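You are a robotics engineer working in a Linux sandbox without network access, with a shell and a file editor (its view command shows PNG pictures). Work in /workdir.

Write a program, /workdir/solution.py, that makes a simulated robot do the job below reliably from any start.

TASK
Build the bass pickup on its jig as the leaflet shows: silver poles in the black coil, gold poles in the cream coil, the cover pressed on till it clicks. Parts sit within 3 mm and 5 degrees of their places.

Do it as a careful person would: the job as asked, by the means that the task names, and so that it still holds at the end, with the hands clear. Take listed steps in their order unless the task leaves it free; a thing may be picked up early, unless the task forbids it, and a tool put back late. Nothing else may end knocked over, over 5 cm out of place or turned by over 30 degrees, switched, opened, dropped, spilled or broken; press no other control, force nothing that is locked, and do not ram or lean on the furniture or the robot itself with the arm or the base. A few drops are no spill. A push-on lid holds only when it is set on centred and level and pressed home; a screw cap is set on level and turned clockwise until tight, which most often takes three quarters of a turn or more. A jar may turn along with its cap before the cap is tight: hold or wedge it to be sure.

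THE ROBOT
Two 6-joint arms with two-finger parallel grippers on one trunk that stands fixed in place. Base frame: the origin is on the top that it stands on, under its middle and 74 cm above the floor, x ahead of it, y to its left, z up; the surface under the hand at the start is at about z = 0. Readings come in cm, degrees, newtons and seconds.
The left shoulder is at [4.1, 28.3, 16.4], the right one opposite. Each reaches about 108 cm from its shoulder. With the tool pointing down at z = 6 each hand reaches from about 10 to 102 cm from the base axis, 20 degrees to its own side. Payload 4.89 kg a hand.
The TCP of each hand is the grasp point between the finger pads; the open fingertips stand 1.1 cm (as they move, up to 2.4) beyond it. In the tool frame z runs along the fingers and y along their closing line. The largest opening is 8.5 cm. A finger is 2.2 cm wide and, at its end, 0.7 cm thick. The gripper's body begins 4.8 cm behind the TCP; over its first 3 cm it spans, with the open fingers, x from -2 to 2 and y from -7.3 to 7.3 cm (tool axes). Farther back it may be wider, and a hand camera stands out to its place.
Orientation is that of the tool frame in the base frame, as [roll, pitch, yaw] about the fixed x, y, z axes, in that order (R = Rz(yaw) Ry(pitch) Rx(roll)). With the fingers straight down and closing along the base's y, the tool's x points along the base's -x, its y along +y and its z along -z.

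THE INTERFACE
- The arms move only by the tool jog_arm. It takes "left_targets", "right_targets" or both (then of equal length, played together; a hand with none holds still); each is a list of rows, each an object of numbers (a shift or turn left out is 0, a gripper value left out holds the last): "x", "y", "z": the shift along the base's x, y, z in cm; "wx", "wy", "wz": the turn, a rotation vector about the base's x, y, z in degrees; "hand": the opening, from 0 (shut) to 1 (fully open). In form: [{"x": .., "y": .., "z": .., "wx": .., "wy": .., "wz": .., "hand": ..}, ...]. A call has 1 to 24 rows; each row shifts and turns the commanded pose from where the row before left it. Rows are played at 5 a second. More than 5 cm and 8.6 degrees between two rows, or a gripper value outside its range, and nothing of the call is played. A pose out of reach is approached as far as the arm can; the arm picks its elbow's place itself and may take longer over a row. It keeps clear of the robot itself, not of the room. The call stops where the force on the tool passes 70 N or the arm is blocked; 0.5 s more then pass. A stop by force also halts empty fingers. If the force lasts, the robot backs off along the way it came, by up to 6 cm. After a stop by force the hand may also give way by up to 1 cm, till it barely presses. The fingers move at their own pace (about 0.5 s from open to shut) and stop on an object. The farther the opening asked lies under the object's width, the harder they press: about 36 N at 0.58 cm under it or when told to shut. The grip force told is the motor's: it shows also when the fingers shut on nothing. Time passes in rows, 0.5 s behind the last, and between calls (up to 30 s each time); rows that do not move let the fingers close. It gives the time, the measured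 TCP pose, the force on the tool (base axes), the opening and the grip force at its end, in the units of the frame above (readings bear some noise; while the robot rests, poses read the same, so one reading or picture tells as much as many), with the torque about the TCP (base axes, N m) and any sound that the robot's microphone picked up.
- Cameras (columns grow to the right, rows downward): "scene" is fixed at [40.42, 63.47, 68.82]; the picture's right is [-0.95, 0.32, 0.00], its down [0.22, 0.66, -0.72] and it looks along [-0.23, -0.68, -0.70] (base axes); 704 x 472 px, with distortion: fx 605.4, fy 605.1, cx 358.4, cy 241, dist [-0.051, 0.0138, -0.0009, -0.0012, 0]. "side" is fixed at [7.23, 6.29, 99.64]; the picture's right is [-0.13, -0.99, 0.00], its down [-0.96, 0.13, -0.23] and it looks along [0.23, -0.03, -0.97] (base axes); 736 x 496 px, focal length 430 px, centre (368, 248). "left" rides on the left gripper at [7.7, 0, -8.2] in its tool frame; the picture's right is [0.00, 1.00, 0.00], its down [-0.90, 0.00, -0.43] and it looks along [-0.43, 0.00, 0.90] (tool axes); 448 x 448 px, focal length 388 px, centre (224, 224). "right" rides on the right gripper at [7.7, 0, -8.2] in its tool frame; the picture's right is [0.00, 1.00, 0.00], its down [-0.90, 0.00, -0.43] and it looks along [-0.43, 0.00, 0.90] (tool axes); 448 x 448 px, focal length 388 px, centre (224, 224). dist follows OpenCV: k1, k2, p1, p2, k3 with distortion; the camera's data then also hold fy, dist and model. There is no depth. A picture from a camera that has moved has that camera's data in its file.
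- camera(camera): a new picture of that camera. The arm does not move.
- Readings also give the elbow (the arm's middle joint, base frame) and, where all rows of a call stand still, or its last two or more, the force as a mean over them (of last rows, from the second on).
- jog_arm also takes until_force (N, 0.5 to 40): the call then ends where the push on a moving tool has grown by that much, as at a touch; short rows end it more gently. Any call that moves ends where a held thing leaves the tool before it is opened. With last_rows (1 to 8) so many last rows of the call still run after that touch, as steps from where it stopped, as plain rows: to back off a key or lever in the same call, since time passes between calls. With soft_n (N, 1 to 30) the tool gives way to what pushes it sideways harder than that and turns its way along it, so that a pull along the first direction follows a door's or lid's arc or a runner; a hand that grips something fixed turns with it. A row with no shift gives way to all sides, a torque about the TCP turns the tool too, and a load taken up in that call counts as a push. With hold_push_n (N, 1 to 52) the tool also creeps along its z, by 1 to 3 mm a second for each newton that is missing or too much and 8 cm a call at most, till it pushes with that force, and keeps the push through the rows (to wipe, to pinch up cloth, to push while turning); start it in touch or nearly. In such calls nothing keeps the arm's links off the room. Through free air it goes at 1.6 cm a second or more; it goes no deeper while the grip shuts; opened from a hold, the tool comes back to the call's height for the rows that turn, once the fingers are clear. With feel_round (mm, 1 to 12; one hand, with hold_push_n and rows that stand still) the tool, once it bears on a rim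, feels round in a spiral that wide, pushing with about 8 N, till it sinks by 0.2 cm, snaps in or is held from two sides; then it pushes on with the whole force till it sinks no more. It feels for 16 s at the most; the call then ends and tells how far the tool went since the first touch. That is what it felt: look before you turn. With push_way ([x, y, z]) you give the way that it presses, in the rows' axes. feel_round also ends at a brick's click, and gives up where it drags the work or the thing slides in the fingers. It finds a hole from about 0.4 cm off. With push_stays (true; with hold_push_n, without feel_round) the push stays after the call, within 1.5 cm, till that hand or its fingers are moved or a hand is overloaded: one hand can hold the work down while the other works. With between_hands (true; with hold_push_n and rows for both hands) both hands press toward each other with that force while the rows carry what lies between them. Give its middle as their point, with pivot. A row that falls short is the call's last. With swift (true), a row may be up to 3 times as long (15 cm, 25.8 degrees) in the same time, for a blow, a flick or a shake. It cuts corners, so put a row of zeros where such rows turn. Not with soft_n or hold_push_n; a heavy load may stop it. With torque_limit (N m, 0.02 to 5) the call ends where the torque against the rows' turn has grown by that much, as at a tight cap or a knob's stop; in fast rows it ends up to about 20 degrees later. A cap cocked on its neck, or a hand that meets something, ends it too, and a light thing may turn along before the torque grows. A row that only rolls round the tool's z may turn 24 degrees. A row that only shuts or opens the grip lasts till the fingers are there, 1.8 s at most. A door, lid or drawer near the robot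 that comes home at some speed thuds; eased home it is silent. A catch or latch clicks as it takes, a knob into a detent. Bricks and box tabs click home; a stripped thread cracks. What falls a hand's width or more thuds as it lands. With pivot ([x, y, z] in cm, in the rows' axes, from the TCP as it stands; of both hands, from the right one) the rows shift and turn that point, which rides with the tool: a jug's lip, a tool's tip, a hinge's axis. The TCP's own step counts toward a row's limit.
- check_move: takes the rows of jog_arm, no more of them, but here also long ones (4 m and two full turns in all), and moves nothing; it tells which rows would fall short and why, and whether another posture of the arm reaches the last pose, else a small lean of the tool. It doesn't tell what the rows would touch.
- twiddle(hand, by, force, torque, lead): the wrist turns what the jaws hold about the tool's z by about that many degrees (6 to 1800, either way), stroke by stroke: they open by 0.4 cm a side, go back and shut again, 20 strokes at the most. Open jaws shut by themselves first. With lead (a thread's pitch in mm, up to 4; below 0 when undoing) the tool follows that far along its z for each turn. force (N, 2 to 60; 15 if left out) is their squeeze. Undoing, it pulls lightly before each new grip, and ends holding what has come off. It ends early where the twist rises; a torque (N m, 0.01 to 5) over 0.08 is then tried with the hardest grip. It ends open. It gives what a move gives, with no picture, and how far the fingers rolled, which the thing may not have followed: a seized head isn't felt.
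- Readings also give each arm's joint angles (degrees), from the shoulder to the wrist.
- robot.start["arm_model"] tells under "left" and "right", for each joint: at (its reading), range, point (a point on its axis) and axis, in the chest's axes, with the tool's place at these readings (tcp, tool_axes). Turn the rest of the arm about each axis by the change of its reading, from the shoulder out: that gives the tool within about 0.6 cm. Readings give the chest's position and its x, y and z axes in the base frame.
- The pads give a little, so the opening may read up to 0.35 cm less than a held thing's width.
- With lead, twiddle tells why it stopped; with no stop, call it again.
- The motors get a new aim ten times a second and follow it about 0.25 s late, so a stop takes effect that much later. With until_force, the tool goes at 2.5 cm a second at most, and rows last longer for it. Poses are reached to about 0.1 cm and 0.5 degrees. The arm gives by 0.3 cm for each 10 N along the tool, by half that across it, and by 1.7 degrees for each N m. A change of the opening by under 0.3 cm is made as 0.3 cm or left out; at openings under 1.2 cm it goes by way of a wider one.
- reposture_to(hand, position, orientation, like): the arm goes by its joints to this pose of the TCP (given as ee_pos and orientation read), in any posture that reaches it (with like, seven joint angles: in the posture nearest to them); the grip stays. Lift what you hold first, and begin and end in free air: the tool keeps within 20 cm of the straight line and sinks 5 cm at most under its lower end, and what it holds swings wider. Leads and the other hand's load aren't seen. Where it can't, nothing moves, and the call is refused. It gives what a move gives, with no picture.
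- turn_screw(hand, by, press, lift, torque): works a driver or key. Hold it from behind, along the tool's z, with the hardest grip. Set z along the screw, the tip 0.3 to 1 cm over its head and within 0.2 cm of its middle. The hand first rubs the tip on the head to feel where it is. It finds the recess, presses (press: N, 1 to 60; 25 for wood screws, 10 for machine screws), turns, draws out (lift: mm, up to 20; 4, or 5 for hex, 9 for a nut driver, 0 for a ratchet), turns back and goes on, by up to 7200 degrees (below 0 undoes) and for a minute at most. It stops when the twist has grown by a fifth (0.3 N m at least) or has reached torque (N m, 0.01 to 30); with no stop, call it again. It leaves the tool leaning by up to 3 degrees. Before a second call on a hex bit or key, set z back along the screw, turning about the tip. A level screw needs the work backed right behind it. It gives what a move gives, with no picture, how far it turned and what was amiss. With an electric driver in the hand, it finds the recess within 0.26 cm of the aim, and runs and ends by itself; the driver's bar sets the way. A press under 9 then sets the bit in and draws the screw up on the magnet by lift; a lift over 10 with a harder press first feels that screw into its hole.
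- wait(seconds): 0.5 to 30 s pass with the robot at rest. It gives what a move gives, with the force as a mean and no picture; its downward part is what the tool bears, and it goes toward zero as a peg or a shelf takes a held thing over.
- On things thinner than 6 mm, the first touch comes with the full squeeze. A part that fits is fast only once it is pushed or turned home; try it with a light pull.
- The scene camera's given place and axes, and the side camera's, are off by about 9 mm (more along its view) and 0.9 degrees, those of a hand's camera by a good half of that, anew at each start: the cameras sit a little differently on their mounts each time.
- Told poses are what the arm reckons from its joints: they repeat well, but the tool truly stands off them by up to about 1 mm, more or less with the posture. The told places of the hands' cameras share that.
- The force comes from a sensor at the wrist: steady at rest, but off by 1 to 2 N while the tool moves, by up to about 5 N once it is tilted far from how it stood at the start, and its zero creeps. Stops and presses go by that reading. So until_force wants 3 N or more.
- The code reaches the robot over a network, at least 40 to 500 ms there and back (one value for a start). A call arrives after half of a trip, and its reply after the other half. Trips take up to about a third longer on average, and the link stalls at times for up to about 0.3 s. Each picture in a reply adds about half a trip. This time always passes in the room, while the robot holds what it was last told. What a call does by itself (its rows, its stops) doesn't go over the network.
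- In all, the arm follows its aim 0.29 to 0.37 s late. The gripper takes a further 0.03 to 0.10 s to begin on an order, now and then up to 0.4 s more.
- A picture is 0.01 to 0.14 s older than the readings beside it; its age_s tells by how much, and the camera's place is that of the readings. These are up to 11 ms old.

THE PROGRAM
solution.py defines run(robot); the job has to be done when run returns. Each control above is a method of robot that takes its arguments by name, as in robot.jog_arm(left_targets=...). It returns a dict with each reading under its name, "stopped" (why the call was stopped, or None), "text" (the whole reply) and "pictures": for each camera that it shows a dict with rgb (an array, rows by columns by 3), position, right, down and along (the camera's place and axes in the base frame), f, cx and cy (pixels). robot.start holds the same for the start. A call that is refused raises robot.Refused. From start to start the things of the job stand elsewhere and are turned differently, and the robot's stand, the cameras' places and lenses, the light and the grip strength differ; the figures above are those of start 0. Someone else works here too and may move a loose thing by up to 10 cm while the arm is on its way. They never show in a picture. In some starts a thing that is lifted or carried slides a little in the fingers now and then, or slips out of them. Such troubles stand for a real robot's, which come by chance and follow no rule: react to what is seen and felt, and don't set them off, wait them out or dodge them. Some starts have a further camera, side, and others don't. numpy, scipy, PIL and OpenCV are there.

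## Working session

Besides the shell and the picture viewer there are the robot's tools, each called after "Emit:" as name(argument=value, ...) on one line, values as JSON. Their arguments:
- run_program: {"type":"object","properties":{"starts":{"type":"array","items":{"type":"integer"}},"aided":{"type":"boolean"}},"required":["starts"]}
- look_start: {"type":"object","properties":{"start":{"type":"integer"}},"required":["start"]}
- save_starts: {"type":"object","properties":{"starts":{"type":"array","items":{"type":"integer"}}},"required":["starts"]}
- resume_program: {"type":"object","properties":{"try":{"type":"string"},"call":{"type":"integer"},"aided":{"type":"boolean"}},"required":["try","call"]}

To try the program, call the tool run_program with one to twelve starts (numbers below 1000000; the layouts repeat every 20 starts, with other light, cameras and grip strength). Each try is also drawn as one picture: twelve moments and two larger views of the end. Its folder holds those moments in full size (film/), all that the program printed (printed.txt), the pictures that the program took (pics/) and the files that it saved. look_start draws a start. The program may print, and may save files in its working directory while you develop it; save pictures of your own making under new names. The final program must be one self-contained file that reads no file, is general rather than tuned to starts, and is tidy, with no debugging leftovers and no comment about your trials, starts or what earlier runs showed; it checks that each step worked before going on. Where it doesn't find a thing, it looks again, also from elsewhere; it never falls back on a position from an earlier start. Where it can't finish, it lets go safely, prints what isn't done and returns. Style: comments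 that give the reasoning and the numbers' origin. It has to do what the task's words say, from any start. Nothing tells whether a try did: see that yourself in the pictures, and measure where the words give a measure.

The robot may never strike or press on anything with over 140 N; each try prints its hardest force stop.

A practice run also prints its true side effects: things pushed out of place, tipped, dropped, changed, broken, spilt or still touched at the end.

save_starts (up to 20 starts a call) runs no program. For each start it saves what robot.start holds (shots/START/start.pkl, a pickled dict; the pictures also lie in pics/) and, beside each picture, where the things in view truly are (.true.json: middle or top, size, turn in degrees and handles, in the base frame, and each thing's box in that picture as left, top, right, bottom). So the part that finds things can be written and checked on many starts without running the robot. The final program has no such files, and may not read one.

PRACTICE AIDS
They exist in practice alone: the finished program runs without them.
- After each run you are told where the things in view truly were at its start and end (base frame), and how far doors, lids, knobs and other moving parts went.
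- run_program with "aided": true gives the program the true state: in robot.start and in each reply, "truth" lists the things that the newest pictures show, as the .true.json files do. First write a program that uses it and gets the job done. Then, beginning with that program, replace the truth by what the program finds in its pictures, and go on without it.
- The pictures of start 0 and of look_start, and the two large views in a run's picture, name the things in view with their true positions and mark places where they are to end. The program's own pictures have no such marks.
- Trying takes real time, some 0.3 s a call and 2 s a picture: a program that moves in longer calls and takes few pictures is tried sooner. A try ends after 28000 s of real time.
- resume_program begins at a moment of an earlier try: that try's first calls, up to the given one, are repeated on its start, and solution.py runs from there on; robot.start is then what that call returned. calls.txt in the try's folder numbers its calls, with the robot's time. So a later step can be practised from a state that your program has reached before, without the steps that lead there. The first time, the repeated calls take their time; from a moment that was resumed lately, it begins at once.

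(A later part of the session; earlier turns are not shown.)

Emit:
run_program(starts=[0,1,2,3,4,7,9,12,13,14,16,18], aided=true)

```text
start 0: the program ran to its end; ended at 111 s after 74 calls; force stops 0; side effects: none; picture: runs/006_start0/film.png
truly, at the start (base frame, cm): base plate middle [33.7, 19.0, 1.8], turned 66.0 degrees; bar magnet middle [36.1, 21.3, 1.3], turned -70.0 degrees; black coil middle [8.7, 14.9, 0.7], turned 49.0 degrees; silver pole piece middle [16.4, 2.9, 1.1], turned -62.0 degrees; silver pole piece middle [19.6, 7.0, 1.1], turned -111.0 degrees; silver pole piece middle [15.5, -21.6, 1.1], turned -122.0 degrees; silver pole piece middle [37.3, -2.2, 1.1], turned 87.0 degrees; cream coil middle [37.0, -15.4, 0.7], turned -36.0 degrees; gold pole piece middle [40.8, -24.0, 1.1], turned -154.0 degrees; gold pole piece middle [34.6, 7.8, 1.1], turned -22.0 degrees; gold pole piece middle [43.1, 9.5, 1.1], turned 159.0 degrees; gold pole piece middle [31.6, -7.2, 1.1], turned -95.0 degrees; bass cover middle [7.5, -21.3, 1.1], turned 154.0 degrees; leaflet middle [56.2, 2.3, 13.3], turned -93.0 degrees; magnet rest middle [36.0, 21.2, 0.5], turned -70.0 degrees; knurled nut middle [30.3, 41.5, 1.8], turned -90.0 degrees
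truly, at the end (base frame, cm): base plate middle [33.7, 19.0, 1.8], turned 66.0 degrees; bar magnet middle [36.1, 21.3, 1.3], turned -70.0 degrees; black coil middle [8.7, 14.9, 0.7], turned 49.0 degrees; silver pole piece middle [16.4, 2.9, 1.1], turned -62.0 degrees; silver pole piece middle [19.6, 7.0, 1.1], turned -111.0 degrees; silver pole piece middle [37.3, -2.2, 1.1], turned 87.0 degrees; cream coil middle [37.0, -15.4, 0.7], turned -36.0 degrees; gold pole piece middle [40.8, -24.0, 1.1], turned -154.0 degrees; gold pole piece middle [43.1, 9.5, 1.1], turned 159.0 degrees; bass cover middle [7.5, -21.3, 1.1], turned 154.0 degrees; knurled nut middle [30.3, 41.5, 1.8], turned -90.0 degrees; peg board middle [28.3, 41.5, 1.0], turned -90.0 degrees; pickup cover middle [34.3, 50.3, 0.9], turned -86.0 degrees; control knob middle [42.8, 50.3, 1.0], turned -90.0 degrees; bare pickup middle [22.8, 50.3, 0.9], turned -95.0 degrees; pickup cover middle [34.3, 55.9, 0.9], turned -89.0 degrees
[24.50239988  2.15036583  0.56097471] 90.28222319092414 0.9725274725274725
[24.85638336  2.30656149 -0.74603809] 89.98079339106891 0.9697802197802198

start 1: the program ran to its end; ended at 99 s after 74 calls; force stops 0; side effects: none; picture: runs/006_start1/film.png
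truly, at the start (base frame, cm): base plate middle [20.4, 25.6, 0.8], turned -88.0 degrees; bar magnet middle [19.6, 15.2, 1.3], turned -126.0 degrees; black coil middle [44.7, 22.0, 0.7], turned -110.0 degrees; silver pole piece middle [19.7, 9.1, 1.1], turned -145.0 degrees; silver pole piece middle [29.9, 10.6, 1.1], turned 167.0 degrees; silver pole piece middle [21.7, -5.9, 1.1], turned 32.0 degrees; silver pole piece middle [37.1, -1.0, 1.1], turned -46.0 degrees; cream coil middle [43.9, -9.7, 0.7], turned -146.0 degrees; gold pole piece middle [36.1, -8.4, 1.1], turned 45.0 degrees; gold pole piece middle [20.7, -25.2, 1.1], turned -122.0 degrees; gold pole piece middle [42.1, -3.1, 1.1], turned -5.0 degrees; gold pole piece middle [39.3, 9.3, 1.1], turned -104.0 degrees; bass cover middle [13.2, -7.2, 1.1], turned -33.0 degrees; leaflet middle [61.1, 0.5, 13.3], turned -90.0 degrees; switch tip middle [39.3, 36.5, 1.6], turned -90.0 degrees; knurled nut middle [35.3, 36.5, 1.8], turned -90.0 degrees
truly, at the end (base frame, cm): base plate middle [20.4, 25.6, 0.8], turned -88.0 degrees; bar magnet middle [19.6, 15.2, 1.3], turned -126.0 degrees; black coil middle [44.7, 22.0, 0.7], turned -110.0 degrees; silver pole piece middle [19.7, 9.1, 1.1], turned -145.0 degrees; silver pole piece middle [29.9, 10.6, 1.1], turned 167.0 degrees; silver pole piece middle [21.7, -5.9, 1.1], turned 32.0 degrees; silver pole piece middle [37.1, -1.0, 1.1], turned -46.0 degrees; cream coil middle [43.9, -9.7, 0.7], turned -146.0 degrees; gold pole piece middle [36.1, -8.4, 1.1], turned 45.0 degrees; gold pole piece middle [20.7, -25.2, 1.1], turned -122.0 degrees; gold pole piece middle [42.1, -3.1, 1.1], turned -5.0 degrees; gold pole piece middle [39.3, 9.3, 1.1], turned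 -104.0 degrees; bass cover middle [13.2, -7.2, 1.1], turned -33.0 degrees; knurled nut middle [35.3, 36.5, 1.8], turned -90.0 degrees; knurled nut middle [31.3, 36.5, 1.8], turned -90.0 degrees; switch tip middle [39.3, 36.5, 1.6], turned -90.0 degrees
[29.94768804 -2.26159811 -0.32262787] 89.28496759054792 0.9813664596273292
[29.29444444 -1.73742573  1.25864531] 90.0528500839392 0.975

start 2: the program ran to its end; ended at 99 s after 74 calls; force stops 0; side effects: none; picture: runs/006_start2/film.png
truly, at the start (base frame, cm): base plate middle [9.9, 14.6, 0.8], turned 35.0 degrees; bar magnet middle [27.1, 21.0, 1.3], turned -93.0 degrees; black coil middle [31.5, -1.6, 0.7], turned 88.0 degrees; silver pole piece middle [36.1, -9.5, 1.1], turned 130.0 degrees; silver pole piece middle [35.2, -12.5, 1.1], turned -156.0 degrees; silver pole piece middle [32.5, -17.3, 1.1], turned 120.0 degrees; silver pole piece middle [32.3, -21.4, 1.1], turned 67.0 degrees; cream coil middle [12.1, 6.6, 0.7], turned 110.0 degrees; gold pole piece middle [31.5, 8.9, 1.1], turned -49.0 degrees; gold pole piece middle [44.5, 10.6, 1.1], turned -79.0 degrees; gold pole piece middle [30.6, -12.9, 1.1], turned -9.0 degrees; gold pole piece middle [15.1, -3.1, 1.1], turned -9.0 degrees; bass cover middle [38.1, 9.5, 1.1], turned 84.0 degrees; leaflet middle [58.1, 5.5, 13.3], turned -90.0 degrees; pole rack middle [23.3, -14.5, 0.7], turned -90.0 degrees; knurled nut middle [30.3, 41.5, 1.8], turned -90.0 degrees
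truly, at the end (base frame, cm): base plate middle [9.9, 14.6, 0.8], turned 35.0 degrees; bar magnet middle [27.1, 21.0, 1.3], turned -93.0 degrees; black coil middle [31.5, -1.6, 0.7], turned 88.0 degrees; silver pole piece middle [36.1, -9.5, 1.1], turned 130.0 degrees; silver pole piece middle [35.2, -12.5, 1.1], turned -156.0 degrees; silver pole piece middle [32.5, -17.3, 1.1], turned 120.0 degrees; silver pole piece middle [32.3, -21.4, 1.1], turned 67.0 degrees; cream coil middle [12.1, 6.6, 0.7], turned 110.0 degrees; gold pole piece middle [31.5, 8.9, 1.1], turned -49.0 degrees; gold pole piece middle [44.5, 10.6, 1.1], turned -79.0 degrees; gold pole piece middle [30.6, -12.9, 1.1], turned -9.0 degrees; bass cover middle [38.1, 9.5, 1.1], turned 84.0 degrees; knurled nut middle [30.3, 41.5, 1.8], turned -90.0 degrees; knurled nut middle [26.3, 41.5, 1.8], turned -90.0 degrees; peg board middle [28.3, 41.5, 1.0], turned -90.0 degrees; knurled nut middle [22.3, 41.5, 1.8], turned -90.0 degrees
[24.49073077  2.32642825 -0.64658933] 89.96566967648258 0.9642857142857143
[25.13170201  2.96456422 -0.23553661] 89.83932307923067 0.9725274725274725

start 3: the program ran to its end; ended at 123 s after 74 calls; force stops 0; side effects: none; picture: runs/006_start3/film.png
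truly, at the start (base frame, cm): base plate middle [38.1, 15.3, 2.0], turned -12.0 degrees; bar magnet middle [35.9, 11.8, 1.3], turned -89.0 degrees; black coil middle [40.2, -1.1, 0.7], turned -106.0 degrees; silver pole piece middle [14.4, 6.1, 1.1], turned -41.0 degrees; silver pole piece middle [44.3, -29.2, 1.1], turned 67.0 degrees; silver pole piece middle [20.1, -9.7, 1.1], turned -137.0 degrees; silver pole piece middle [37.1, -23.6, 1.1], turned 137.0 degrees; cream coil middle [38.3, -12.8, 0.7], turned 84.0 degrees; gold pole piece middle [43.9, -9.7, 1.1], turned -34.0 degrees; gold pole piece middle [15.5, -5.9, 1.1], turned 89.0 degrees; gold pole piece middle [23.8, -9.8, 1.1], turned 45.0 degrees; gold pole piece middle [7.2, -9.8, 1.1], turned 131.0 degrees; bass cover middle [13.4, -19.8, 1.1], turned 103.0 degrees; leaflet middle [61.1, -4.8, 13.3], turned -91.0 degrees; magnet rest middle [35.9, 11.8, 0.5], turned -89.0 degrees; pole rack middle [28.3, -19.5, 0.7], turned -90.0 degrees
truly, at the end (base frame, cm): base plate middle [38.1, 15.3, 2.0], turned -12.0 degrees; bar magnet middle [35.9, 11.8, 1.3], turned -89.0 degrees; black coil middle [40.2, -1.1, 0.7], turned -106.0 degrees; silver pole piece middle [14.4, 6.1, 1.1], turned -41.0 degrees; silver pole piece middle [44.3, -29.2, 1.1], turned 67.0 degrees; silver pole piece middle [20.1, -9.7, 1.1], turned -137.0 degrees; silver pole piece middle [37.1, -23.6, 1.1], turned 137.0 degrees; cream coil middle [38.3, -12.8, 0.7], turned 84.0 degrees; gold pole piece middle [43.9, -9.7, 1.1], turned -34.0 degrees; gold pole piece middle [15.5, -5.9, 1.1], turned 89.0 degrees; gold pole piece middle [23.8, -9.8, 1.1], turned 45.0 degrees; gold pole piece middle [7.2, -9.8, 1.1], turned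 131.0 degrees; bass cover middle [13.4, -19.8, 1.1], turned 103.0 degrees; knurled nut middle [35.3, 36.5, 1.8], turned -90.0 degrees; knurled nut middle [31.3, 36.5, 1.8], turned -90.0 degrees; switch tip middle [39.3, 36.5, 1.6], turned -90.0 degrees
[29.66909844 -2.28128728  0.05744399] 90.43669797220807 0.9623824451410659
[30.34765667 -1.99682837  0.61013222] 90.34251018635095 0.9871382636655949

start 4: the program ran to its end; ended at 98 s after 74 calls; force stops 0; side effects: none; picture: runs/006_start4/film.png
truly, at the start (base frame, cm): base plate middle [21.6, 12.4, 2.2], turned -95.0 degrees; bar magnet middle [24.3, 18.7, 1.3], turned -55.0 degrees; black coil middle [36.7, 13.9, 0.7], turned -96.0 degrees; silver pole piece middle [14.0, -3.1, 1.1], turned -94.0 degrees; silver pole piece middle [34.7, -31.6, 1.1], turned 91.0 degrees; silver pole piece middle [38.4, -21.8, 1.1], turned 95.0 degrees; silver pole piece middle [11.4, -12.2, 1.1], turned 146.0 degrees; cream coil middle [17.3, 6.5, 0.7], turned -145.0 degrees; gold pole piece middle [35.8, -25.5, 1.1], turned 65.0 degrees; gold pole piece middle [16.8, 0.8, 1.1], turned -158.0 degrees; gold pole piece middle [16.0, -33.3, 1.1], turned 61.0 degrees; gold pole piece middle [15.2, -10.8, 1.1], turned 16.0 degrees; bass cover middle [40.9, -12.9, 1.1], turned -98.0 degrees; leaflet middle [60.7, -1.7, 13.3], turned -87.0 degrees; switch tip middle [39.3, 36.5, 1.6], turned -90.0 degrees; knurled nut middle [35.3, 36.5, 1.8], turned -90.0 degrees
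truly, at the end (base frame, cm): base plate middle [21.6, 12.4, 2.2], turned -95.0 degrees; bar magnet middle [24.3, 18.7, 1.3], turned -55.0 degrees; black coil middle [36.7, 13.9, 0.7], turned -96.0 degrees; silver pole piece middle [14.0, -3.1, 1.1], turned -94.0 degrees; silver pole piece middle [34.7, -31.6, 1.1], turned 91.0 degrees; silver pole piece middle [38.4, -21.8, 1.1], turned 95.0 degrees; silver pole piece middle [11.4, -12.2, 1.1], turned 146.0 degrees; cream coil middle [17.3, 6.5, 0.7], turned -145.0 degrees; gold pole piece middle [35.8, -25.5, 1.1], turned 65.0 degrees; gold pole piece middle [16.8, 0.8, 1.1], turned -158.0 degrees; gold pole piece middle [16.0, -33.3, 1.1], turned 61.0 degrees; gold pole piece middle [15.2, -10.8, 1.1], turned 16.0 degrees; bass cover middle [40.9, -12.9, 1.1], turned -98.0 degrees; knurled nut middle [35.3, 36.5, 1.8], turned -90.0 degrees; knurled nut middle [31.3, 36.5, 1.8], turned -90.0 degrees; switch tip middle [39.3, 36.5, 1.6], turned -90.0 degrees
[29.52021065 -1.93581384 -1.08246277] 89.96525229389744 0.9212827988338192
[29.95634907 -1.88753206  0.262197  ] 89.54706027331527 0.9844236760124611

start 7: the program ran to its end; ended at 118 s after 74 calls; force stops 0; side effects: none; picture: runs/006_start7/film.png
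truly, at the start (base frame, cm): base plate middle [10.2, 7.2, 0.8], turned -91.0 degrees; bar magnet middle [24.6, 26.7, 1.3], turned -74.0 degrees; black coil middle [35.7, 23.3, 0.7], turned 87.0 degrees; silver pole piece middle [18.2, -26.2, 1.1], turned 30.0 degrees; silver pole piece middle [8.8, -8.2, 1.1], turned 12.0 degrees; silver pole piece middle [3.6, -16.5, 1.1], turned -166.0 degrees; silver pole piece middle [24.6, 18.2, 1.1], turned -35.0 degrees; cream coil middle [32.5, 7.0, 0.7], turned -114.0 degrees; gold pole piece middle [28.9, 17.2, 1.1], turned -158.0 degrees; gold pole piece middle [33.3, 14.5, 1.1], turned -33.0 degrees; gold pole piece middle [8.2, 15.9, 1.1], turned 150.0 degrees; gold pole piece middle [23.5, -23.1, 1.1], turned -13.0 degrees; bass cover middle [31.3, -10.3, 1.1], turned 70.0 degrees; leaflet middle [52.5, 11.0, 13.3], turned -89.0 degrees; pole rack middle [18.3, -9.5, 0.7], turned -90.0 degrees
truly, at the end (base frame, cm): base plate middle [10.2, 7.2, 0.8], turned -91.0 degrees; bar magnet middle [24.6, 26.7, 1.3], turned -74.0 degrees; black coil middle [35.7, 23.3, 0.7], turned 87.0 degrees; silver pole piece middle [18.2, -26.2, 1.1], turned 30.0 degrees; cream coil middle [32.5, 7.0, 0.7], turned -114.0 degrees; gold pole piece middle [28.9, 17.2, 1.1], turned -158.0 degrees; gold pole piece middle [33.3, 14.5, 1.1], turned -33.0 degrees; gold pole piece middle [8.2, 15.9, 1.1], turned 150.0 degrees; gold pole piece middle [23.5, -23.1, 1.1], turned -13.0 degrees; bass cover middle [31.3, -10.3, 1.1], turned 70.0 degrees; knurled nut middle [25.3, 46.5, 1.8], turned -90.0 degrees; peg board middle [23.3, 46.5, 1.0], turned -90.0 degrees; magnet rest middle [24.6, 26.7, 0.5], turned -74.0 degrees; control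 knob middle [37.8, 55.3, 1.0], turned -90.0 degrees; plate rest middle [16.8, 24.5, 0.7], turned -90.0 degrees; control knob middle [37.8, 60.9, 1.0], turned -90.0 degrees
[19.61301939  8.4287575   0.94925883] 90.31385714011358 0.9634831460674157
[20.40109885  7.87858869 -0.44633187] 89.67444548795339 0.6853932584269663

start 9: the program ran to its end; ended at 122 s after 74 calls; force stops 0; side effects: none; picture: runs/006_start9/film.png
truly, at the start (base frame, cm): base plate middle [35.6, 21.6, 1.5], turned -91.0 degrees; bar magnet middle [31.9, 13.9, 1.3], turned -94.0 degrees; black coil middle [40.3, 8.9, 0.7], turned 70.0 degrees; silver pole piece middle [37.5, -20.7, 1.1], turned -137.0 degrees; silver pole piece middle [25.1, 4.9, 1.1], turned 0.0 degrees; silver pole piece middle [31.9, -33.8, 1.1], turned 64.0 degrees; silver pole piece middle [35.1, -28.4, 1.1], turned 159.0 degrees; cream coil middle [44.0, -10.7, 0.7], turned 156.0 degrees; gold pole piece middle [16.0, -28.0, 1.1], turned 110.0 degrees; gold pole piece middle [19.6, -9.5, 1.1], turned -139.0 degrees; gold pole piece middle [44.8, -24.5, 1.1], turned 89.0 degrees; gold pole piece middle [21.8, 4.2, 1.1], turned -117.0 degrees; bass cover middle [13.1, -5.1, 1.1], turned 69.0 degrees; leaflet middle [62.8, -1.4, 13.3], turned -88.0 degrees; magnet rest middle [31.9, 13.9, 0.5], turned -94.0 degrees; plate rest middle [26.8, 14.5, 0.7], turned -90.0 degrees
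truly, at the end (base frame, cm): base plate middle [35.6, 21.6, 1.5], turned -91.0 degrees; bar magnet middle [31.9, 13.9, 1.3], turned -94.0 degrees; black coil middle [40.3, 8.9, 0.7], turned 70.0 degrees; silver pole piece middle [37.5, -20.7, 1.1], turned -137.0 degrees; silver pole piece middle [25.1, 4.9, 1.1], turned 0.0 degrees; silver pole piece middle [31.9, -33.8, 1.1], turned 64.0 degrees; silver pole piece middle [35.1, -28.4, 1.1], turned 159.0 degrees; cream coil middle [44.0, -10.7, 0.7], turned 156.0 degrees; gold pole piece middle [16.0, -28.0, 1.1], turned 110.0 degrees; gold pole piece middle [19.6, -9.5, 1.1], turned -139.0 degrees; gold pole piece middle [44.8, -24.5, 1.1], turned 89.0 degrees; gold pole piece middle [21.8, 4.2, 1.1], turned -117.0 degrees; bass cover middle [13.1, -5.1, 1.1], turned 69.0 degrees; knurled nut middle [35.3, 36.5, 1.8], turned -90.0 degrees; knurled nut middle [31.3, 36.5, 1.8], turned -90.0 degrees; peg board middle [33.3, 36.5, 1.0], turned -90.0 degrees
[29.52952554 -1.44263433 -0.58580412] 89.358751011466 0.88
[30.0554239  -1.81641202  1.47698851] 89.67816411687025 0.9903536977491961

start 12: the program ran to its end; ended at 117 s after 74 calls; force stops 0; side effects: none; picture: runs/006_start12/film.png
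truly, at the start (base frame, cm): base plate middle [34.4, 29.1, 1.9], turned -122.0 degrees; bar magnet middle [31.7, 27.0, 1.3], turned -94.0 degrees; black coil middle [22.6, 31.6, 0.7], turned 12.0 degrees; silver pole piece middle [17.8, 23.7, 1.1], turned 12.0 degrees; silver pole piece middle [6.8, 7.6, 1.1], turned -18.0 degrees; silver pole piece middle [13.1, -2.7, 1.1], turned 173.0 degrees; silver pole piece middle [17.0, 1.3, 1.1], turned 100.0 degrees; cream coil middle [34.0, 0.7, 0.7], turned 70.0 degrees; gold pole piece middle [38.4, 18.4, 1.1], turned -55.0 degrees; gold pole piece middle [33.9, -10.4, 1.1], turned -145.0 degrees; gold pole piece middle [37.0, -13.8, 1.1], turned 87.0 degrees; gold pole piece middle [17.1, -1.6, 1.1], turned 46.0 degrees; bass cover middle [0.5, -11.2, 1.1], turned 3.0 degrees; control knob middle [42.8, 55.3, 1.0], turned -90.0 degrees; switch tip middle [34.3, 46.5, 1.6], turned -90.0 degrees; leaflet middle [54.7, 13.9, 13.3], turned -98.0 degrees
truly, at the end (base frame, cm): base plate middle [34.4, 29.1, 1.9], turned -122.0 degrees; black coil middle [22.6, 31.6, 0.7], turned 12.0 degrees; silver pole piece middle [17.8, 23.7, 1.1], turned 12.0 degrees; silver pole piece middle [6.8, 7.6, 1.1], turned -18.0 degrees; silver pole piece middle [13.1, -2.7, 1.1], turned 173.0 degrees; silver pole piece middle [17.0, 1.3, 1.1], turned 100.0 degrees; cream coil middle [34.0, 0.7, 0.7], turned 70.0 degrees; gold pole piece middle [38.4, 18.4, 1.1], turned -55.0 degrees; gold pole piece middle [33.9, -10.4, 1.1], turned -145.0 degrees; gold pole piece middle [37.0, -13.8, 1.1], turned 87.0 degrees; gold pole piece middle [17.1, -1.6, 1.1], turned 46.0 degrees; bass cover middle [0.5, -11.2, 1.1], turned 3.0 degrees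; switch tip middle [34.3, 46.5, 1.6], turned -90.0 degrees; knurled nut middle [30.3, 46.5, 1.8], turned -90.0 degrees; knurled nut middle [26.3, 46.5, 1.8], turned -90.0 degrees; peg board middle [28.3, 46.5, 1.0], turned -90.0 degrees
[24.19369567  8.08818302  0.74857484] 89.86284509778332 0.9662921348314607
[24.37493479  8.32352637  0.21448708] 89.73865201304602 0.9410112359550562

start 13: the program ran to its end; ended at 97 s after 74 calls; force stops 0; side effects: none; picture: runs/006_start13/film.png
truly, at the start (base frame, cm): base plate middle [42.4, 8.3, 2.1], turned -115.0 degrees; bar magnet middle [33.3, 17.1, 1.3], turned -76.0 degrees; black coil middle [38.5, 28.9, 0.7], turned 85.0 degrees; silver pole piece middle [33.5, -8.1, 1.1], turned 167.0 degrees; silver pole piece middle [42.0, -15.0, 1.1], turned -86.0 degrees; silver pole piece middle [48.2, -16.1, 1.1], turned 89.0 degrees; silver pole piece middle [39.9, -2.4, 1.1], turned 132.0 degrees; cream coil middle [40.9, 5.2, 0.7], turned -99.0 degrees; gold pole piece middle [19.9, 1.3, 1.1], turned 138.0 degrees; gold pole piece middle [20.4, -9.8, 1.1], turned -27.0 degrees; gold pole piece middle [22.7, 15.6, 1.1], turned 57.0 degrees; gold pole piece middle [43.3, -5.7, 1.1], turned -48.0 degrees; bass cover middle [36.3, -16.2, 1.1], turned -87.0 degrees; leaflet middle [61.5, -5.8, 13.3], turned -93.0 degrees; switch tip middle [39.3, 41.5, 1.6], turned -90.0 degrees; magnet rest middle [33.3, 17.1, 0.5], turned -76.0 degrees
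truly, at the end (base frame, cm): base plate middle [42.4, 8.3, 2.1], turned -115.0 degrees; bar magnet middle [33.3, 17.1, 1.3], turned -76.0 degrees; black coil middle [38.5, 28.9, 0.7], turned 85.0 degrees; silver pole piece middle [33.5, -8.1, 1.1], turned 167.0 degrees; silver pole piece middle [42.0, -15.0, 1.1], turned -86.0 degrees; silver pole piece middle [48.2, -16.1, 1.1], turned 89.0 degrees; silver pole piece middle [39.9, -2.4, 1.1], turned 132.0 degrees; cream coil middle [40.9, 5.2, 0.7], turned -99.0 degrees; gold pole piece middle [19.9, 1.3, 1.1], turned 138.0 degrees; gold pole piece middle [20.4, -9.8, 1.1], turned -27.0 degrees; gold pole piece middle [22.7, 15.6, 1.1], turned 57.0 degrees; gold pole piece middle [43.3, -5.7, 1.1], turned -48.0 degrees; bass cover middle [36.3, -16.2, 1.1], turned -87.0 degrees; knurled nut middle [35.3, 41.5, 1.8], turned -90.0 degrees; knurled nut middle [31.3, 41.5, 1.8], turned -90.0 degrees; switch tip middle [39.3, 41.5, 1.6], turned -90.0 degrees
[29.66080032  3.13764885 -0.22945013] 89.66088752381306 0.9807692307692307
[29.70600364  2.71278021  0.54250862] 90.23595992163226 0.9862637362637363

start 14: the program ran to its end; ended at 98 s after 74 calls; force stops 0; side effects: none; picture: runs/006_start14/film.png
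truly, at the start (base frame, cm): base plate middle [33.8, 11.8, 2.2], turned -48.0 degrees; bar magnet middle [34.8, 14.5, 1.3], turned -90.0 degrees; black coil middle [36.2, 21.7, 0.7], turned -9.0 degrees; silver pole piece middle [16.9, -1.0, 1.1], turned -48.0 degrees; silver pole piece middle [10.3, -8.3, 1.1], turned -149.0 degrees; silver pole piece middle [16.4, -5.0, 1.1], turned -59.0 degrees; silver pole piece middle [22.6, -8.2, 1.1], turned 72.0 degrees; cream coil middle [38.4, 5.7, 0.7], turned 176.0 degrees; gold pole piece middle [40.3, 1.3, 1.1], turned -22.0 degrees; gold pole piece middle [23.5, -0.3, 1.1], turned -108.0 degrees; gold pole piece middle [21.3, 7.8, 1.1], turned -56.0 degrees; gold pole piece middle [38.8, -13.9, 1.1], turned -143.0 degrees; bass cover middle [42.2, -6.8, 1.1], turned -28.0 degrees; leaflet middle [61.0, -5.0, 13.3], turned -90.0 degrees; magnet rest middle [34.8, 14.5, 0.5], turned -90.0 degrees; switch tip middle [39.3, 36.5, 1.6], turned -90.0 degrees
truly, at the end (base frame, cm): base plate middle [33.8, 11.8, 2.2], turned -48.0 degrees; bar magnet middle [34.8, 14.5, 1.3], turned -90.0 degrees; black coil middle [36.2, 21.7, 0.7], turned -9.0 degrees; silver pole piece middle [16.9, -1.0, 1.1], turned -48.0 degrees; silver pole piece middle [10.3, -8.3, 1.1], turned -149.0 degrees; silver pole piece middle [16.4, -5.0, 1.1], turned -59.0 degrees; silver pole piece middle [22.6, -8.2, 1.1], turned 72.0 degrees; cream coil middle [38.4, 5.7, 0.7], turned 176.0 degrees; gold pole piece middle [40.3, 1.3, 1.1], turned -22.0 degrees; gold pole piece middle [23.5, -0.3, 1.1], turned -108.0 degrees; gold pole piece middle [21.3, 7.8, 1.1], turned -56.0 degrees; gold pole piece middle [38.8, -13.9, 1.1], turned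 -143.0 degrees; bass cover middle [42.2, -6.8, 1.1], turned -28.0 degrees; switch tip middle [39.3, 36.5, 1.6], turned -90.0 degrees; peg board middle [33.3, 36.5, 1.0], turned -90.0 degrees; pole rack middle [28.3, -19.5, 0.7], turned -90.0 degrees
[29.85337433 -1.85644581 -0.06000159] 90.07158113767979 0.9662576687116564
[29.55123322 -1.55046605  0.72895632] 90.21202490875147 0.9658385093167702

start 16: the program ran to its end; ended at 97 s after 74 calls; force stops 0; side effects: none; picture: runs/006_start16/film.png
truly, at the start (base frame, cm): base plate middle [37.3, 4.9, 1.8], turned 125.0 degrees; bar magnet middle [31.9, 29.4, 1.3], turned -98.0 degrees; black coil middle [41.5, 26.3, 0.7], turned -96.0 degrees; silver pole piece middle [36.8, 18.6, 1.1], turned -33.0 degrees; silver pole piece middle [16.3, -10.3, 1.1], turned 19.0 degrees; silver pole piece middle [20.7, 3.0, 1.1], turned -180.0 degrees; silver pole piece middle [13.2, 1.2, 1.1], turned 49.0 degrees; cream coil middle [42.2, -1.8, 0.7], turned -179.0 degrees; gold pole piece middle [42.3, -8.7, 1.1], turned 137.0 degrees; gold pole piece middle [32.2, 20.4, 1.1], turned -26.0 degrees; gold pole piece middle [15.7, 14.7, 1.1], turned -71.0 degrees; gold pole piece middle [21.0, -0.9, 1.1], turned 170.0 degrees; bass cover middle [39.7, -17.1, 1.1], turned -70.0 degrees; leaflet middle [59.5, 2.0, 13.3], turned -89.0 degrees; control knob middle [47.8, 55.3, 1.0], turned -90.0 degrees; switch tip middle [39.3, 46.5, 1.6], turned -90.0 degrees
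truly, at the end (base frame, cm): base plate middle [37.3, 4.9, 1.8], turned 125.0 degrees; bar magnet middle [31.9, 29.4, 1.3], turned -98.0 degrees; black coil middle [41.5, 26.3, 0.7], turned -96.0 degrees; silver pole piece middle [36.8, 18.6, 1.1], turned -33.0 degrees; silver pole piece middle [16.3, -10.3, 1.1], turned 19.0 degrees; silver pole piece middle [20.7, 3.0, 1.1], turned -180.0 degrees; silver pole piece middle [13.2, 1.2, 1.1], turned 49.0 degrees; cream coil middle [42.2, -1.8, 0.7], turned -179.0 degrees; gold pole piece middle [42.3, -8.7, 1.1], turned 137.0 degrees; gold pole piece middle [32.2, 20.4, 1.1], turned -26.0 degrees; gold pole piece middle [15.7, 14.7, 1.1], turned -71.0 degrees; gold pole piece middle [21.0, -0.9, 1.1], turned 170.0 degrees; bass cover middle [39.7, -17.1, 1.1], turned -70.0 degrees; knurled nut middle [35.3, 46.5, 1.8], turned -90.0 degrees; knurled nut middle [31.3, 46.5, 1.8], turned -90.0 degrees; switch tip middle [39.3, 46.5, 1.6], turned -90.0 degrees
[29.80980156  7.39332611  0.7224484 ] 90.35921486903115 0.9574468085106383
[30.09503632  7.94041609  0.26657775] 90.04936602281316 0.9646302250803859

start 18: the program ran to its end; ended at 123 s after 74 calls; force stops 0; side effects: none; picture: runs/006_start18/film.png
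truly, at the start (base frame, cm): base plate middle [32.7, 24.0, 0.8], turned 12.0 degrees; bar magnet middle [23.5, 15.9, 1.3], turned -98.0 degrees; black coil middle [2.0, 16.8, 0.7], turned 53.0 degrees; silver pole piece middle [7.9, -1.1, 1.1], turned 59.0 degrees; silver pole piece middle [27.8, -0.1, 1.1], turned -7.0 degrees; silver pole piece middle [29.7, -20.6, 1.1], turned 156.0 degrees; silver pole piece middle [35.9, -22.7, 1.1], turned -140.0 degrees; cream coil middle [36.0, 5.6, 0.7], turned 59.0 degrees; gold pole piece middle [-4.6, -12.2, 1.1], turned -104.0 degrees; gold pole piece middle [9.7, -10.5, 1.1], turned -155.0 degrees; gold pole piece middle [26.9, 8.0, 1.1], turned -88.0 degrees; bass cover middle [29.0, -9.9, 1.1], turned 82.0 degrees; leaflet middle [52.1, 1.7, 13.3], turned -87.0 degrees; magnet rest middle [23.5, 15.9, 0.5], turned -98.0 degrees; switch tip middle [29.3, 41.5, 1.6], turned -90.0 degrees; pole rack middle [18.3, -14.5, 0.7], turned -90.0 degrees
truly, at the end (base frame, cm): base plate middle [32.7, 24.0, 0.8], turned 12.0 degrees; bar magnet middle [23.5, 15.9, 1.3], turned -98.0 degrees; black coil middle [2.0, 16.8, 0.7], turned 53.0 degrees; silver pole piece middle [7.9, -1.1, 1.1], turned 59.0 degrees; silver pole piece middle [29.7, -20.6, 1.1], turned 156.0 degrees; silver pole piece middle [35.9, -22.7, 1.1], turned -140.0 degrees; cream coil middle [36.0, 5.6, 0.7], turned 59.0 degrees; gold pole piece middle [11.0, 17.4, 1.1], turned 25.0 degrees; gold pole piece middle [26.9, 8.0, 1.1], turned -88.0 degrees; bass cover middle [29.0, -9.9, 1.1], turned 82.0 degrees; switch tip middle [29.3, 41.5, 1.6], turned -90.0 degrees; knurled nut middle [25.3, 41.5, 1.8], turned -90.0 degrees; peg board middle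 [23.3, 41.5, 1.0], turned -90.0 degrees; control knob middle [37.8, 50.3, 1.0], turned -90.0 degrees; pickup cover middle [29.3, 50.3, 0.9], turned -86.0 degrees; control knob middle [37.8, 55.9, 1.0], turned -90.0 degrees
[19.87776144  3.06187931  0.75702745] 90.22116490092229 0.9560439560439561
[20.00153454  2.90395736  0.05595209] 90.1687858735824 0.967032967032967
```

```bash
cd /workdir; ls; wc -l src/*.py; cat dev/build.sh
```

```text
__pycache__
dev
pics
runs
shots
solution.py
src
start0
view
   67 src/a_head.py
  189 src/b_shapes.py
  166 src/c_vision.py
   64 src/d_search.py
   87 src/e_hand.py
  573 total
#!/bin/bash
cd /workdir; cat src/*.py "$@" > solution.py; cat src/*.py > dev/sol.py; python3 -m py_compile solution.py
```

```bash
cd /workdir; cat src/a_head.py src/b_shapes.py
```

```text
"""Builds the bass pickup on its jig: plate, magnet, two coils, eight poles, cover.

Everything is found with the two hand cameras. Each part has a small edge model that is fitted to
the pictures: on the bench before it is gripped, in the fingers just over its seat, and once more
after it is let go. Lengths are in cm, angles in degrees, poses are 4 x 4 matrices.
"""
import itertools

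import cv2
import numpy as np
from scipy import fft, ndimage
from scipy.spatial.transform import Rotation

UP = np.array([0.0, 0.0, 1.0])
SIGNS = (1, -1)


# ---------------------------------------------------------------- poses

def pose(x=0.0, y=0.0, z=0.0, yaw=0.0, pitch=0.0, roll=0.0):
    T = np.eye(4)
    T[:3, :3] = Rotation.from_euler("ZYX", [yaw, pitch, roll], degrees=True).as_matrix()
    T[:3, 3] = x, y, z
    return T


def nudge(step):
    """The pose made of a shift and a rotation vector (radians)."""
    T = np.eye(4)
    T[:3, :3] = Rotation.from_rotvec(step[3:]).as_matrix()
    T[:3, 3] = step[:3]
    return T


def step_of(T):
    return np.r_[T[:3, 3], Rotation.from_matrix(T[:3, :3]).as_rotvec()]


def inv(T):
    return np.linalg.inv(T)


def carry(T, points):
    return np.asarray(points) @ T[:3, :3].T + T[:3, 3]


def raised(T, dz):
    return pose(z=dz) @ T


def yaw_of(T):
    return np.degrees(np.arctan2(T[1, 0], T[0, 0]))


def tilt_of(T):
    return np.degrees(np.arccos(np.clip(T[2, 2], -1, 1)))


def wrap(angle, period=360.0):
    return (angle + period / 2) % period - period / 2


def apart(A, B):
    """Distance of two poses in the plane of the bench."""
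    return np.linalg.norm(A[:2, 3] - B[:2, 3])


# ---------------------------------------------------------------- the things' shapes
# An edge is sampled as rows of 12 numbers: a point, the edge's direction there, and the normals
# of the two faces that meet in it. It can be seen where one of these faces looks at the camera.

def line(a, b, face1, face2, spacing=0.25):
    a, b = np.array(a, float), np.array(b, float)
    length = np.linalg.norm(b - a)
    n = max(1, round(length / spacing))
    points = a + (np.arange(n)[:, None] + 0.5) / n * (b - a)
    return np.c_[points, np.tile(np.r_[(b - a) / length, face1, face2], (n, 1))]


def arc(centre, radius, n, start=0, end=360, top=True, wall=True):
    """A level arc: the rim of a top face, of an outer wall, or of both."""
    angle = np.radians(start + (end - start) * (np.arange(n) + 0.5) / n)
    out = np.c_[np.cos(angle), np.sin(angle), np.zeros(n)]
    up = np.tile(UP, (n, 1))
    return np.c_[centre + radius * out, np.cross(up, out), up if top else out, out if wall else up]


def outline(half_x, half_y, z, corner, at=(0, 0), top=True, spacing=0.25):
    """A level rectangle with round corners: a top's rim, or (top=False) the foot of the walls."""
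    x, y = at
    edges = []
    for s in SIGNS:
        a, b = half_x - corner, half_y - corner
        edges.append(line([x - a, y + s * half_y, z], [x + a, y + s * half_y, z],
                          UP if top else [0, s, 0], [0, s, 0], spacing))
        edges.append(line([x + s * half_x, y - b, z], [x + s * half_x, y + b, z],
                          UP if top else [s, 0, 0], [s, 0, 0], spacing))
    if corner > 0.5:
        for k, (sx, sy) in enumerate([(1, 1), (-1, 1), (-1, -1), (1, -1)]):
            edges.append(arc([x + sx * a, y + sy * b, z], corner, 6, 90 * k, 90 * k + 90, top))
    return np.vstack(edges)


def box(half_x, half_y, z0, z1, at=(0, 0)):
    return np.array([[at[0] - half_x, at[1] - half_y, z0], [at[0] + half_x, at[1] + half_y, z1]])


def grid(xs, ys, z):
    return np.array([[x, y, z] for x in xs for y in ys], float)


class Shape:
    """A thing's edges, round posts (x, y, z0, z1, radius), solid boxes and colour spots.

    Its origin is the middle of its underside and x is its long way. `top` is the height of the
    face whose rim is searched for.
    """

    def __init__(self, top, edges, boxes, posts=(), spots=None):
        self.top, self.edges, self.boxes = top, np.vstack(edges), boxes
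        self.posts, self.spots = posts, spots

    def edges_from(self, eye):
        """The fixed edges and the posts' outlines, which depend on where the eye is."""
        edges = [self.edges]
        for x, y, z0, z1, radius in self.posts:
            toward = np.array([eye[0] - x, eye[1] - y, 0.0])
            distance = np.linalg.norm(toward) + 1e-9
            toward /= distance
            k = min(radius / distance, 1.0)
            for s in SIGNS:
                p = [x, y, 0] + radius * (k * toward + s * np.sqrt(1 - k * k) * np.cross(UP, toward))
                edges.append(line(p + z0 * UP, p + z1 * UP, toward, toward, 0.15))
        return np.vstack(edges)


# All sizes below were measured by fitting these models to close views from all round (+-0.02 cm).
HOLES_X = (-2.85, -0.95, 0.95, 2.85)  # pole holes along a coil
ROW_Y = 1.2                           # the coils' axes beside the plate's
JIG_TOP, JIG_PIN_TOP = 2.3, 3.25
PLATE_TOP, RAIL_TOP, PLATE_PIN_TOP = 0.15, 0.75, 1.45
CORNERS = list(itertools.product(SIGNS, SIGNS))

JIG = Shape(
    0.9,
    [outline(7.5, 3.8, 0.88, 0.3), outline(7.5, 3.8, 0.03, 0.3, top=False),
     outline(6.39, 1.99, JIG_TOP, 0.2)]
    + [arc([6.6 * s, 2.9 * t, 0.98], 0.34, 12, wall=False) for s, t in CORNERS],
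    [box(7.5, 3.8, 0, 0.9), box(6.4, 2.0, 0, JIG_TOP)]
    + [box(0.2, 0.2, JIG_TOP, JIG_PIN_TOP, (5.7 * s, 0)) for s in SIGNS],
    posts=[(5.7 * s, 0, JIG_TOP + 0.1, JIG_PIN_TOP - 0.2, 0.21) for s in SIGNS],
    spots=grid((-4, -2, 0, 2, 4), (-1, 1), JIG_TOP))

PLATE = Shape(
    PLATE_TOP,
    [line([-4.75, 2.75 * s, PLATE_TOP], [4.75, 2.75 * s, PLATE_TOP], UP, UP) for s in SIGNS]
    + [line([5.05 * s, 0.95 * t, PLATE_TOP], [5.05 * s, 2.45 * t, PLATE_TOP], UP, UP, 0.2) for s, t in CORNERS]
    + [line([5.2 * s, 0.78 * t, PLATE_TOP], [6.05 * s, 0.64 * t, PLATE_TOP], UP, UP, 0.2) for s, t in CORNERS]
    + [line([6.3 * s, -0.35, PLATE_TOP], [6.3 * s, 0.35, PLATE_TOP], UP, UP, 0.15) for s in SIGNS]
    + [arc([5.7 * s, 0, PLATE_TOP], 0.23, 12, wall=False) for s in SIGNS]
    + [outline(3.6, 0.17, RAIL_TOP - 0.01, 0.05, (0, 2.08 * s), spacing=0.35) for s in SIGNS],
    [box(5.05, 2.75, 0, PLATE_TOP), box(6.3, 0.75, 0, PLATE_TOP)]
    + [box(3.6, 0.17, 0, RAIL_TOP, (0, 2.08 * s)) for s in SIGNS]
    + [box(0.16, 0.16, 0, PLATE_PIN_TOP, (4.0 * s, ROW_Y * t)) for s, t in CORNERS],
    posts=[(4.0 * s, ROW_Y * t, 0.3, PLATE_PIN_TOP - 0.2, 0.17) for s, t in CORNERS],
    spots=grid((-4.6, -2.7, -1, 0, 1, 2.7, 4.6), (-0.3, 0.3), PLATE_TOP))

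MAGNET = Shape(
    0.6,
    [outline(3.18, 0.58, 0.58, 0.1, spacing=0.15), outline(3.18, 0.58, 0.02, 0.1, top=False)],
    [box(3.2, 0.6, 0, 0.6)],
    spots=grid(np.linspace(-2.7, 2.7, 9), (-0.25, 0.25), 0.6))

COIL = Shape(
    1.3,
    [outline(4.6, 1.15, 1.3, 0.92), outline(4.6, 1.15, 0, 0.92, top=False, spacing=0.5)]
    + [arc([x, 0, 1.3], 0.48, 16, wall=False) for x in HOLES_X]
    + [arc([4.0 * s, 0, 1.3], 0.19, 8, wall=False) for s in SIGNS],
    [box(3.9, 1.13, 0, 1.3), box(4.35, 0.8, 0, 1.3), box(4.58, 0.3, 0, 1.3)],
    spots=grid((-3.6, -1.9, 0, 1.9, 3.6), (-0.65, 0.65), 1.3))

POLE = Shape(
    2.2,
    [arc([0, 0, 2.17], 0.45, 24, wall=False), arc([0, 0, 0.04], 0.465, 20, top=False)],
    [box(0.42, 0.42, 0, 2.2)],
    posts=[(0, 0, 0.15, 2.05, 0.47)],
    spots=grid((-0.18, 0, 0.18), (-0.18, 0, 0.18), 2.2))

COVER = Shape(
    2.15,
    [outline(4.9, 2.67, 2.13, 0.36), outline(4.92, 2.69, 0, 0.36, top=False, spacing=0.5)]
    + [arc([x, ROW_Y * s, 2.15], 0.525, 12, wall=False) for x in HOLES_X for s in SIGNS],
    [box(4.92, 2.69, 0, 2.15)],
    spots=grid((-4, -1.9, 0, 1.9, 4), (-2.1, 0, 2.1), 2.15))

# Things that only have to be kept clear of: the poles' empty rack and the plate's wooden rest.
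RACK = Shape(
    1.3,
    [outline(6.7, 3.6, 1.28, 0.2)]
    + [arc([x, 2.1 * s, 1.3], 0.51, 12, wall=False) for x in (-5.1, -1.7, 1.7, 5.1) for s in SIGNS],
    [box(6.7, 3.6, 0, 1.3)],
    spots=grid((-3.4, 0, 3.4), (-2.1, 0, 2.1), 1.3))

PLATE_REST = Shape(
    1.35,
    [outline(0.3, 1.8, 1.35, 0.05, (3.0 * s, 0), spacing=0.2) for s in SIGNS],
    [box(0.3, 1.8, 0, 1.4, (3.0 * s, 0)) for s in SIGNS] + [box(3.0, 0.8, 0, 0.3)],
    spots=grid((-3, 3), (-1.2, -0.6, 0, 0.6, 1.2), 1.35))


def tip_reach(gap):
    """How far the fingertips stand beyond the TCP: they swing on 5.7 cm links.

    Fitted to touches on the bench; gives the stated 1.1 cm when open and 2.4 cm when shut.
    """
    return np.sqrt(5.71 ** 2 - (gap / 2 - 0.55) ** 2) - 3.25


def finger_boxes(gap):
    """Pads, finger backs and links in the tool frame, as the hand camera shows them."""
    g, tip = gap / 2, tip_reach(gap)
    sections = [(1.15, 0.0, 0.8, 0.0, 4.0), (1.15, 0.0, 1.5, 1.0, 4.0), (2.0, -0.3, 3.3, 3.3, 9.0)]
    return [box(half_x, (outer - inner) / 2, tip - back, tip - front, (0, s * (g + (outer + inner) / 2)))
            for half_x, inner, outer, front, back in sections for s in SIGNS]


def corners_of(solid):
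    return np.array(list(itertools.product(*solid.T)))


def hidden(points, eye, solids):
    """Which points a box hides from the eye. `solids` lists (pose, boxes)."""
    result = np.zeros(len(points), bool)
    for T, boxes in solids:
        back = inv(T)
        start = carry(back, points)
        ray = carry(back, eye) - start + 1e-9
        for low, high in boxes:
            # Shrunk a little, so that a box doesn't hide its own edges.
            t0, t1 = (low + 0.06 - start) / ray, (high - 0.06 - start) / ray
            enter, leave = np.minimum(t0, t1).max(1), np.maximum(t0, t1).min(1)
            result |= (enter < leave) & (leave > 0) & (enter < 1)
    return result


def distance_to(points, solids):
    """The least distance from any of the points to any box; below 0 inside one."""
    least = np.inf
    for T, boxes in solids:
        local = carry(inv(T), points)
        for low, high in boxes:
            out = np.maximum(low - local, local - high)
            least = min(least, (np.linalg.norm(np.maximum(out, 0), axis=1) + np.minimum(out.max(1), 0)).min())
    return least
```

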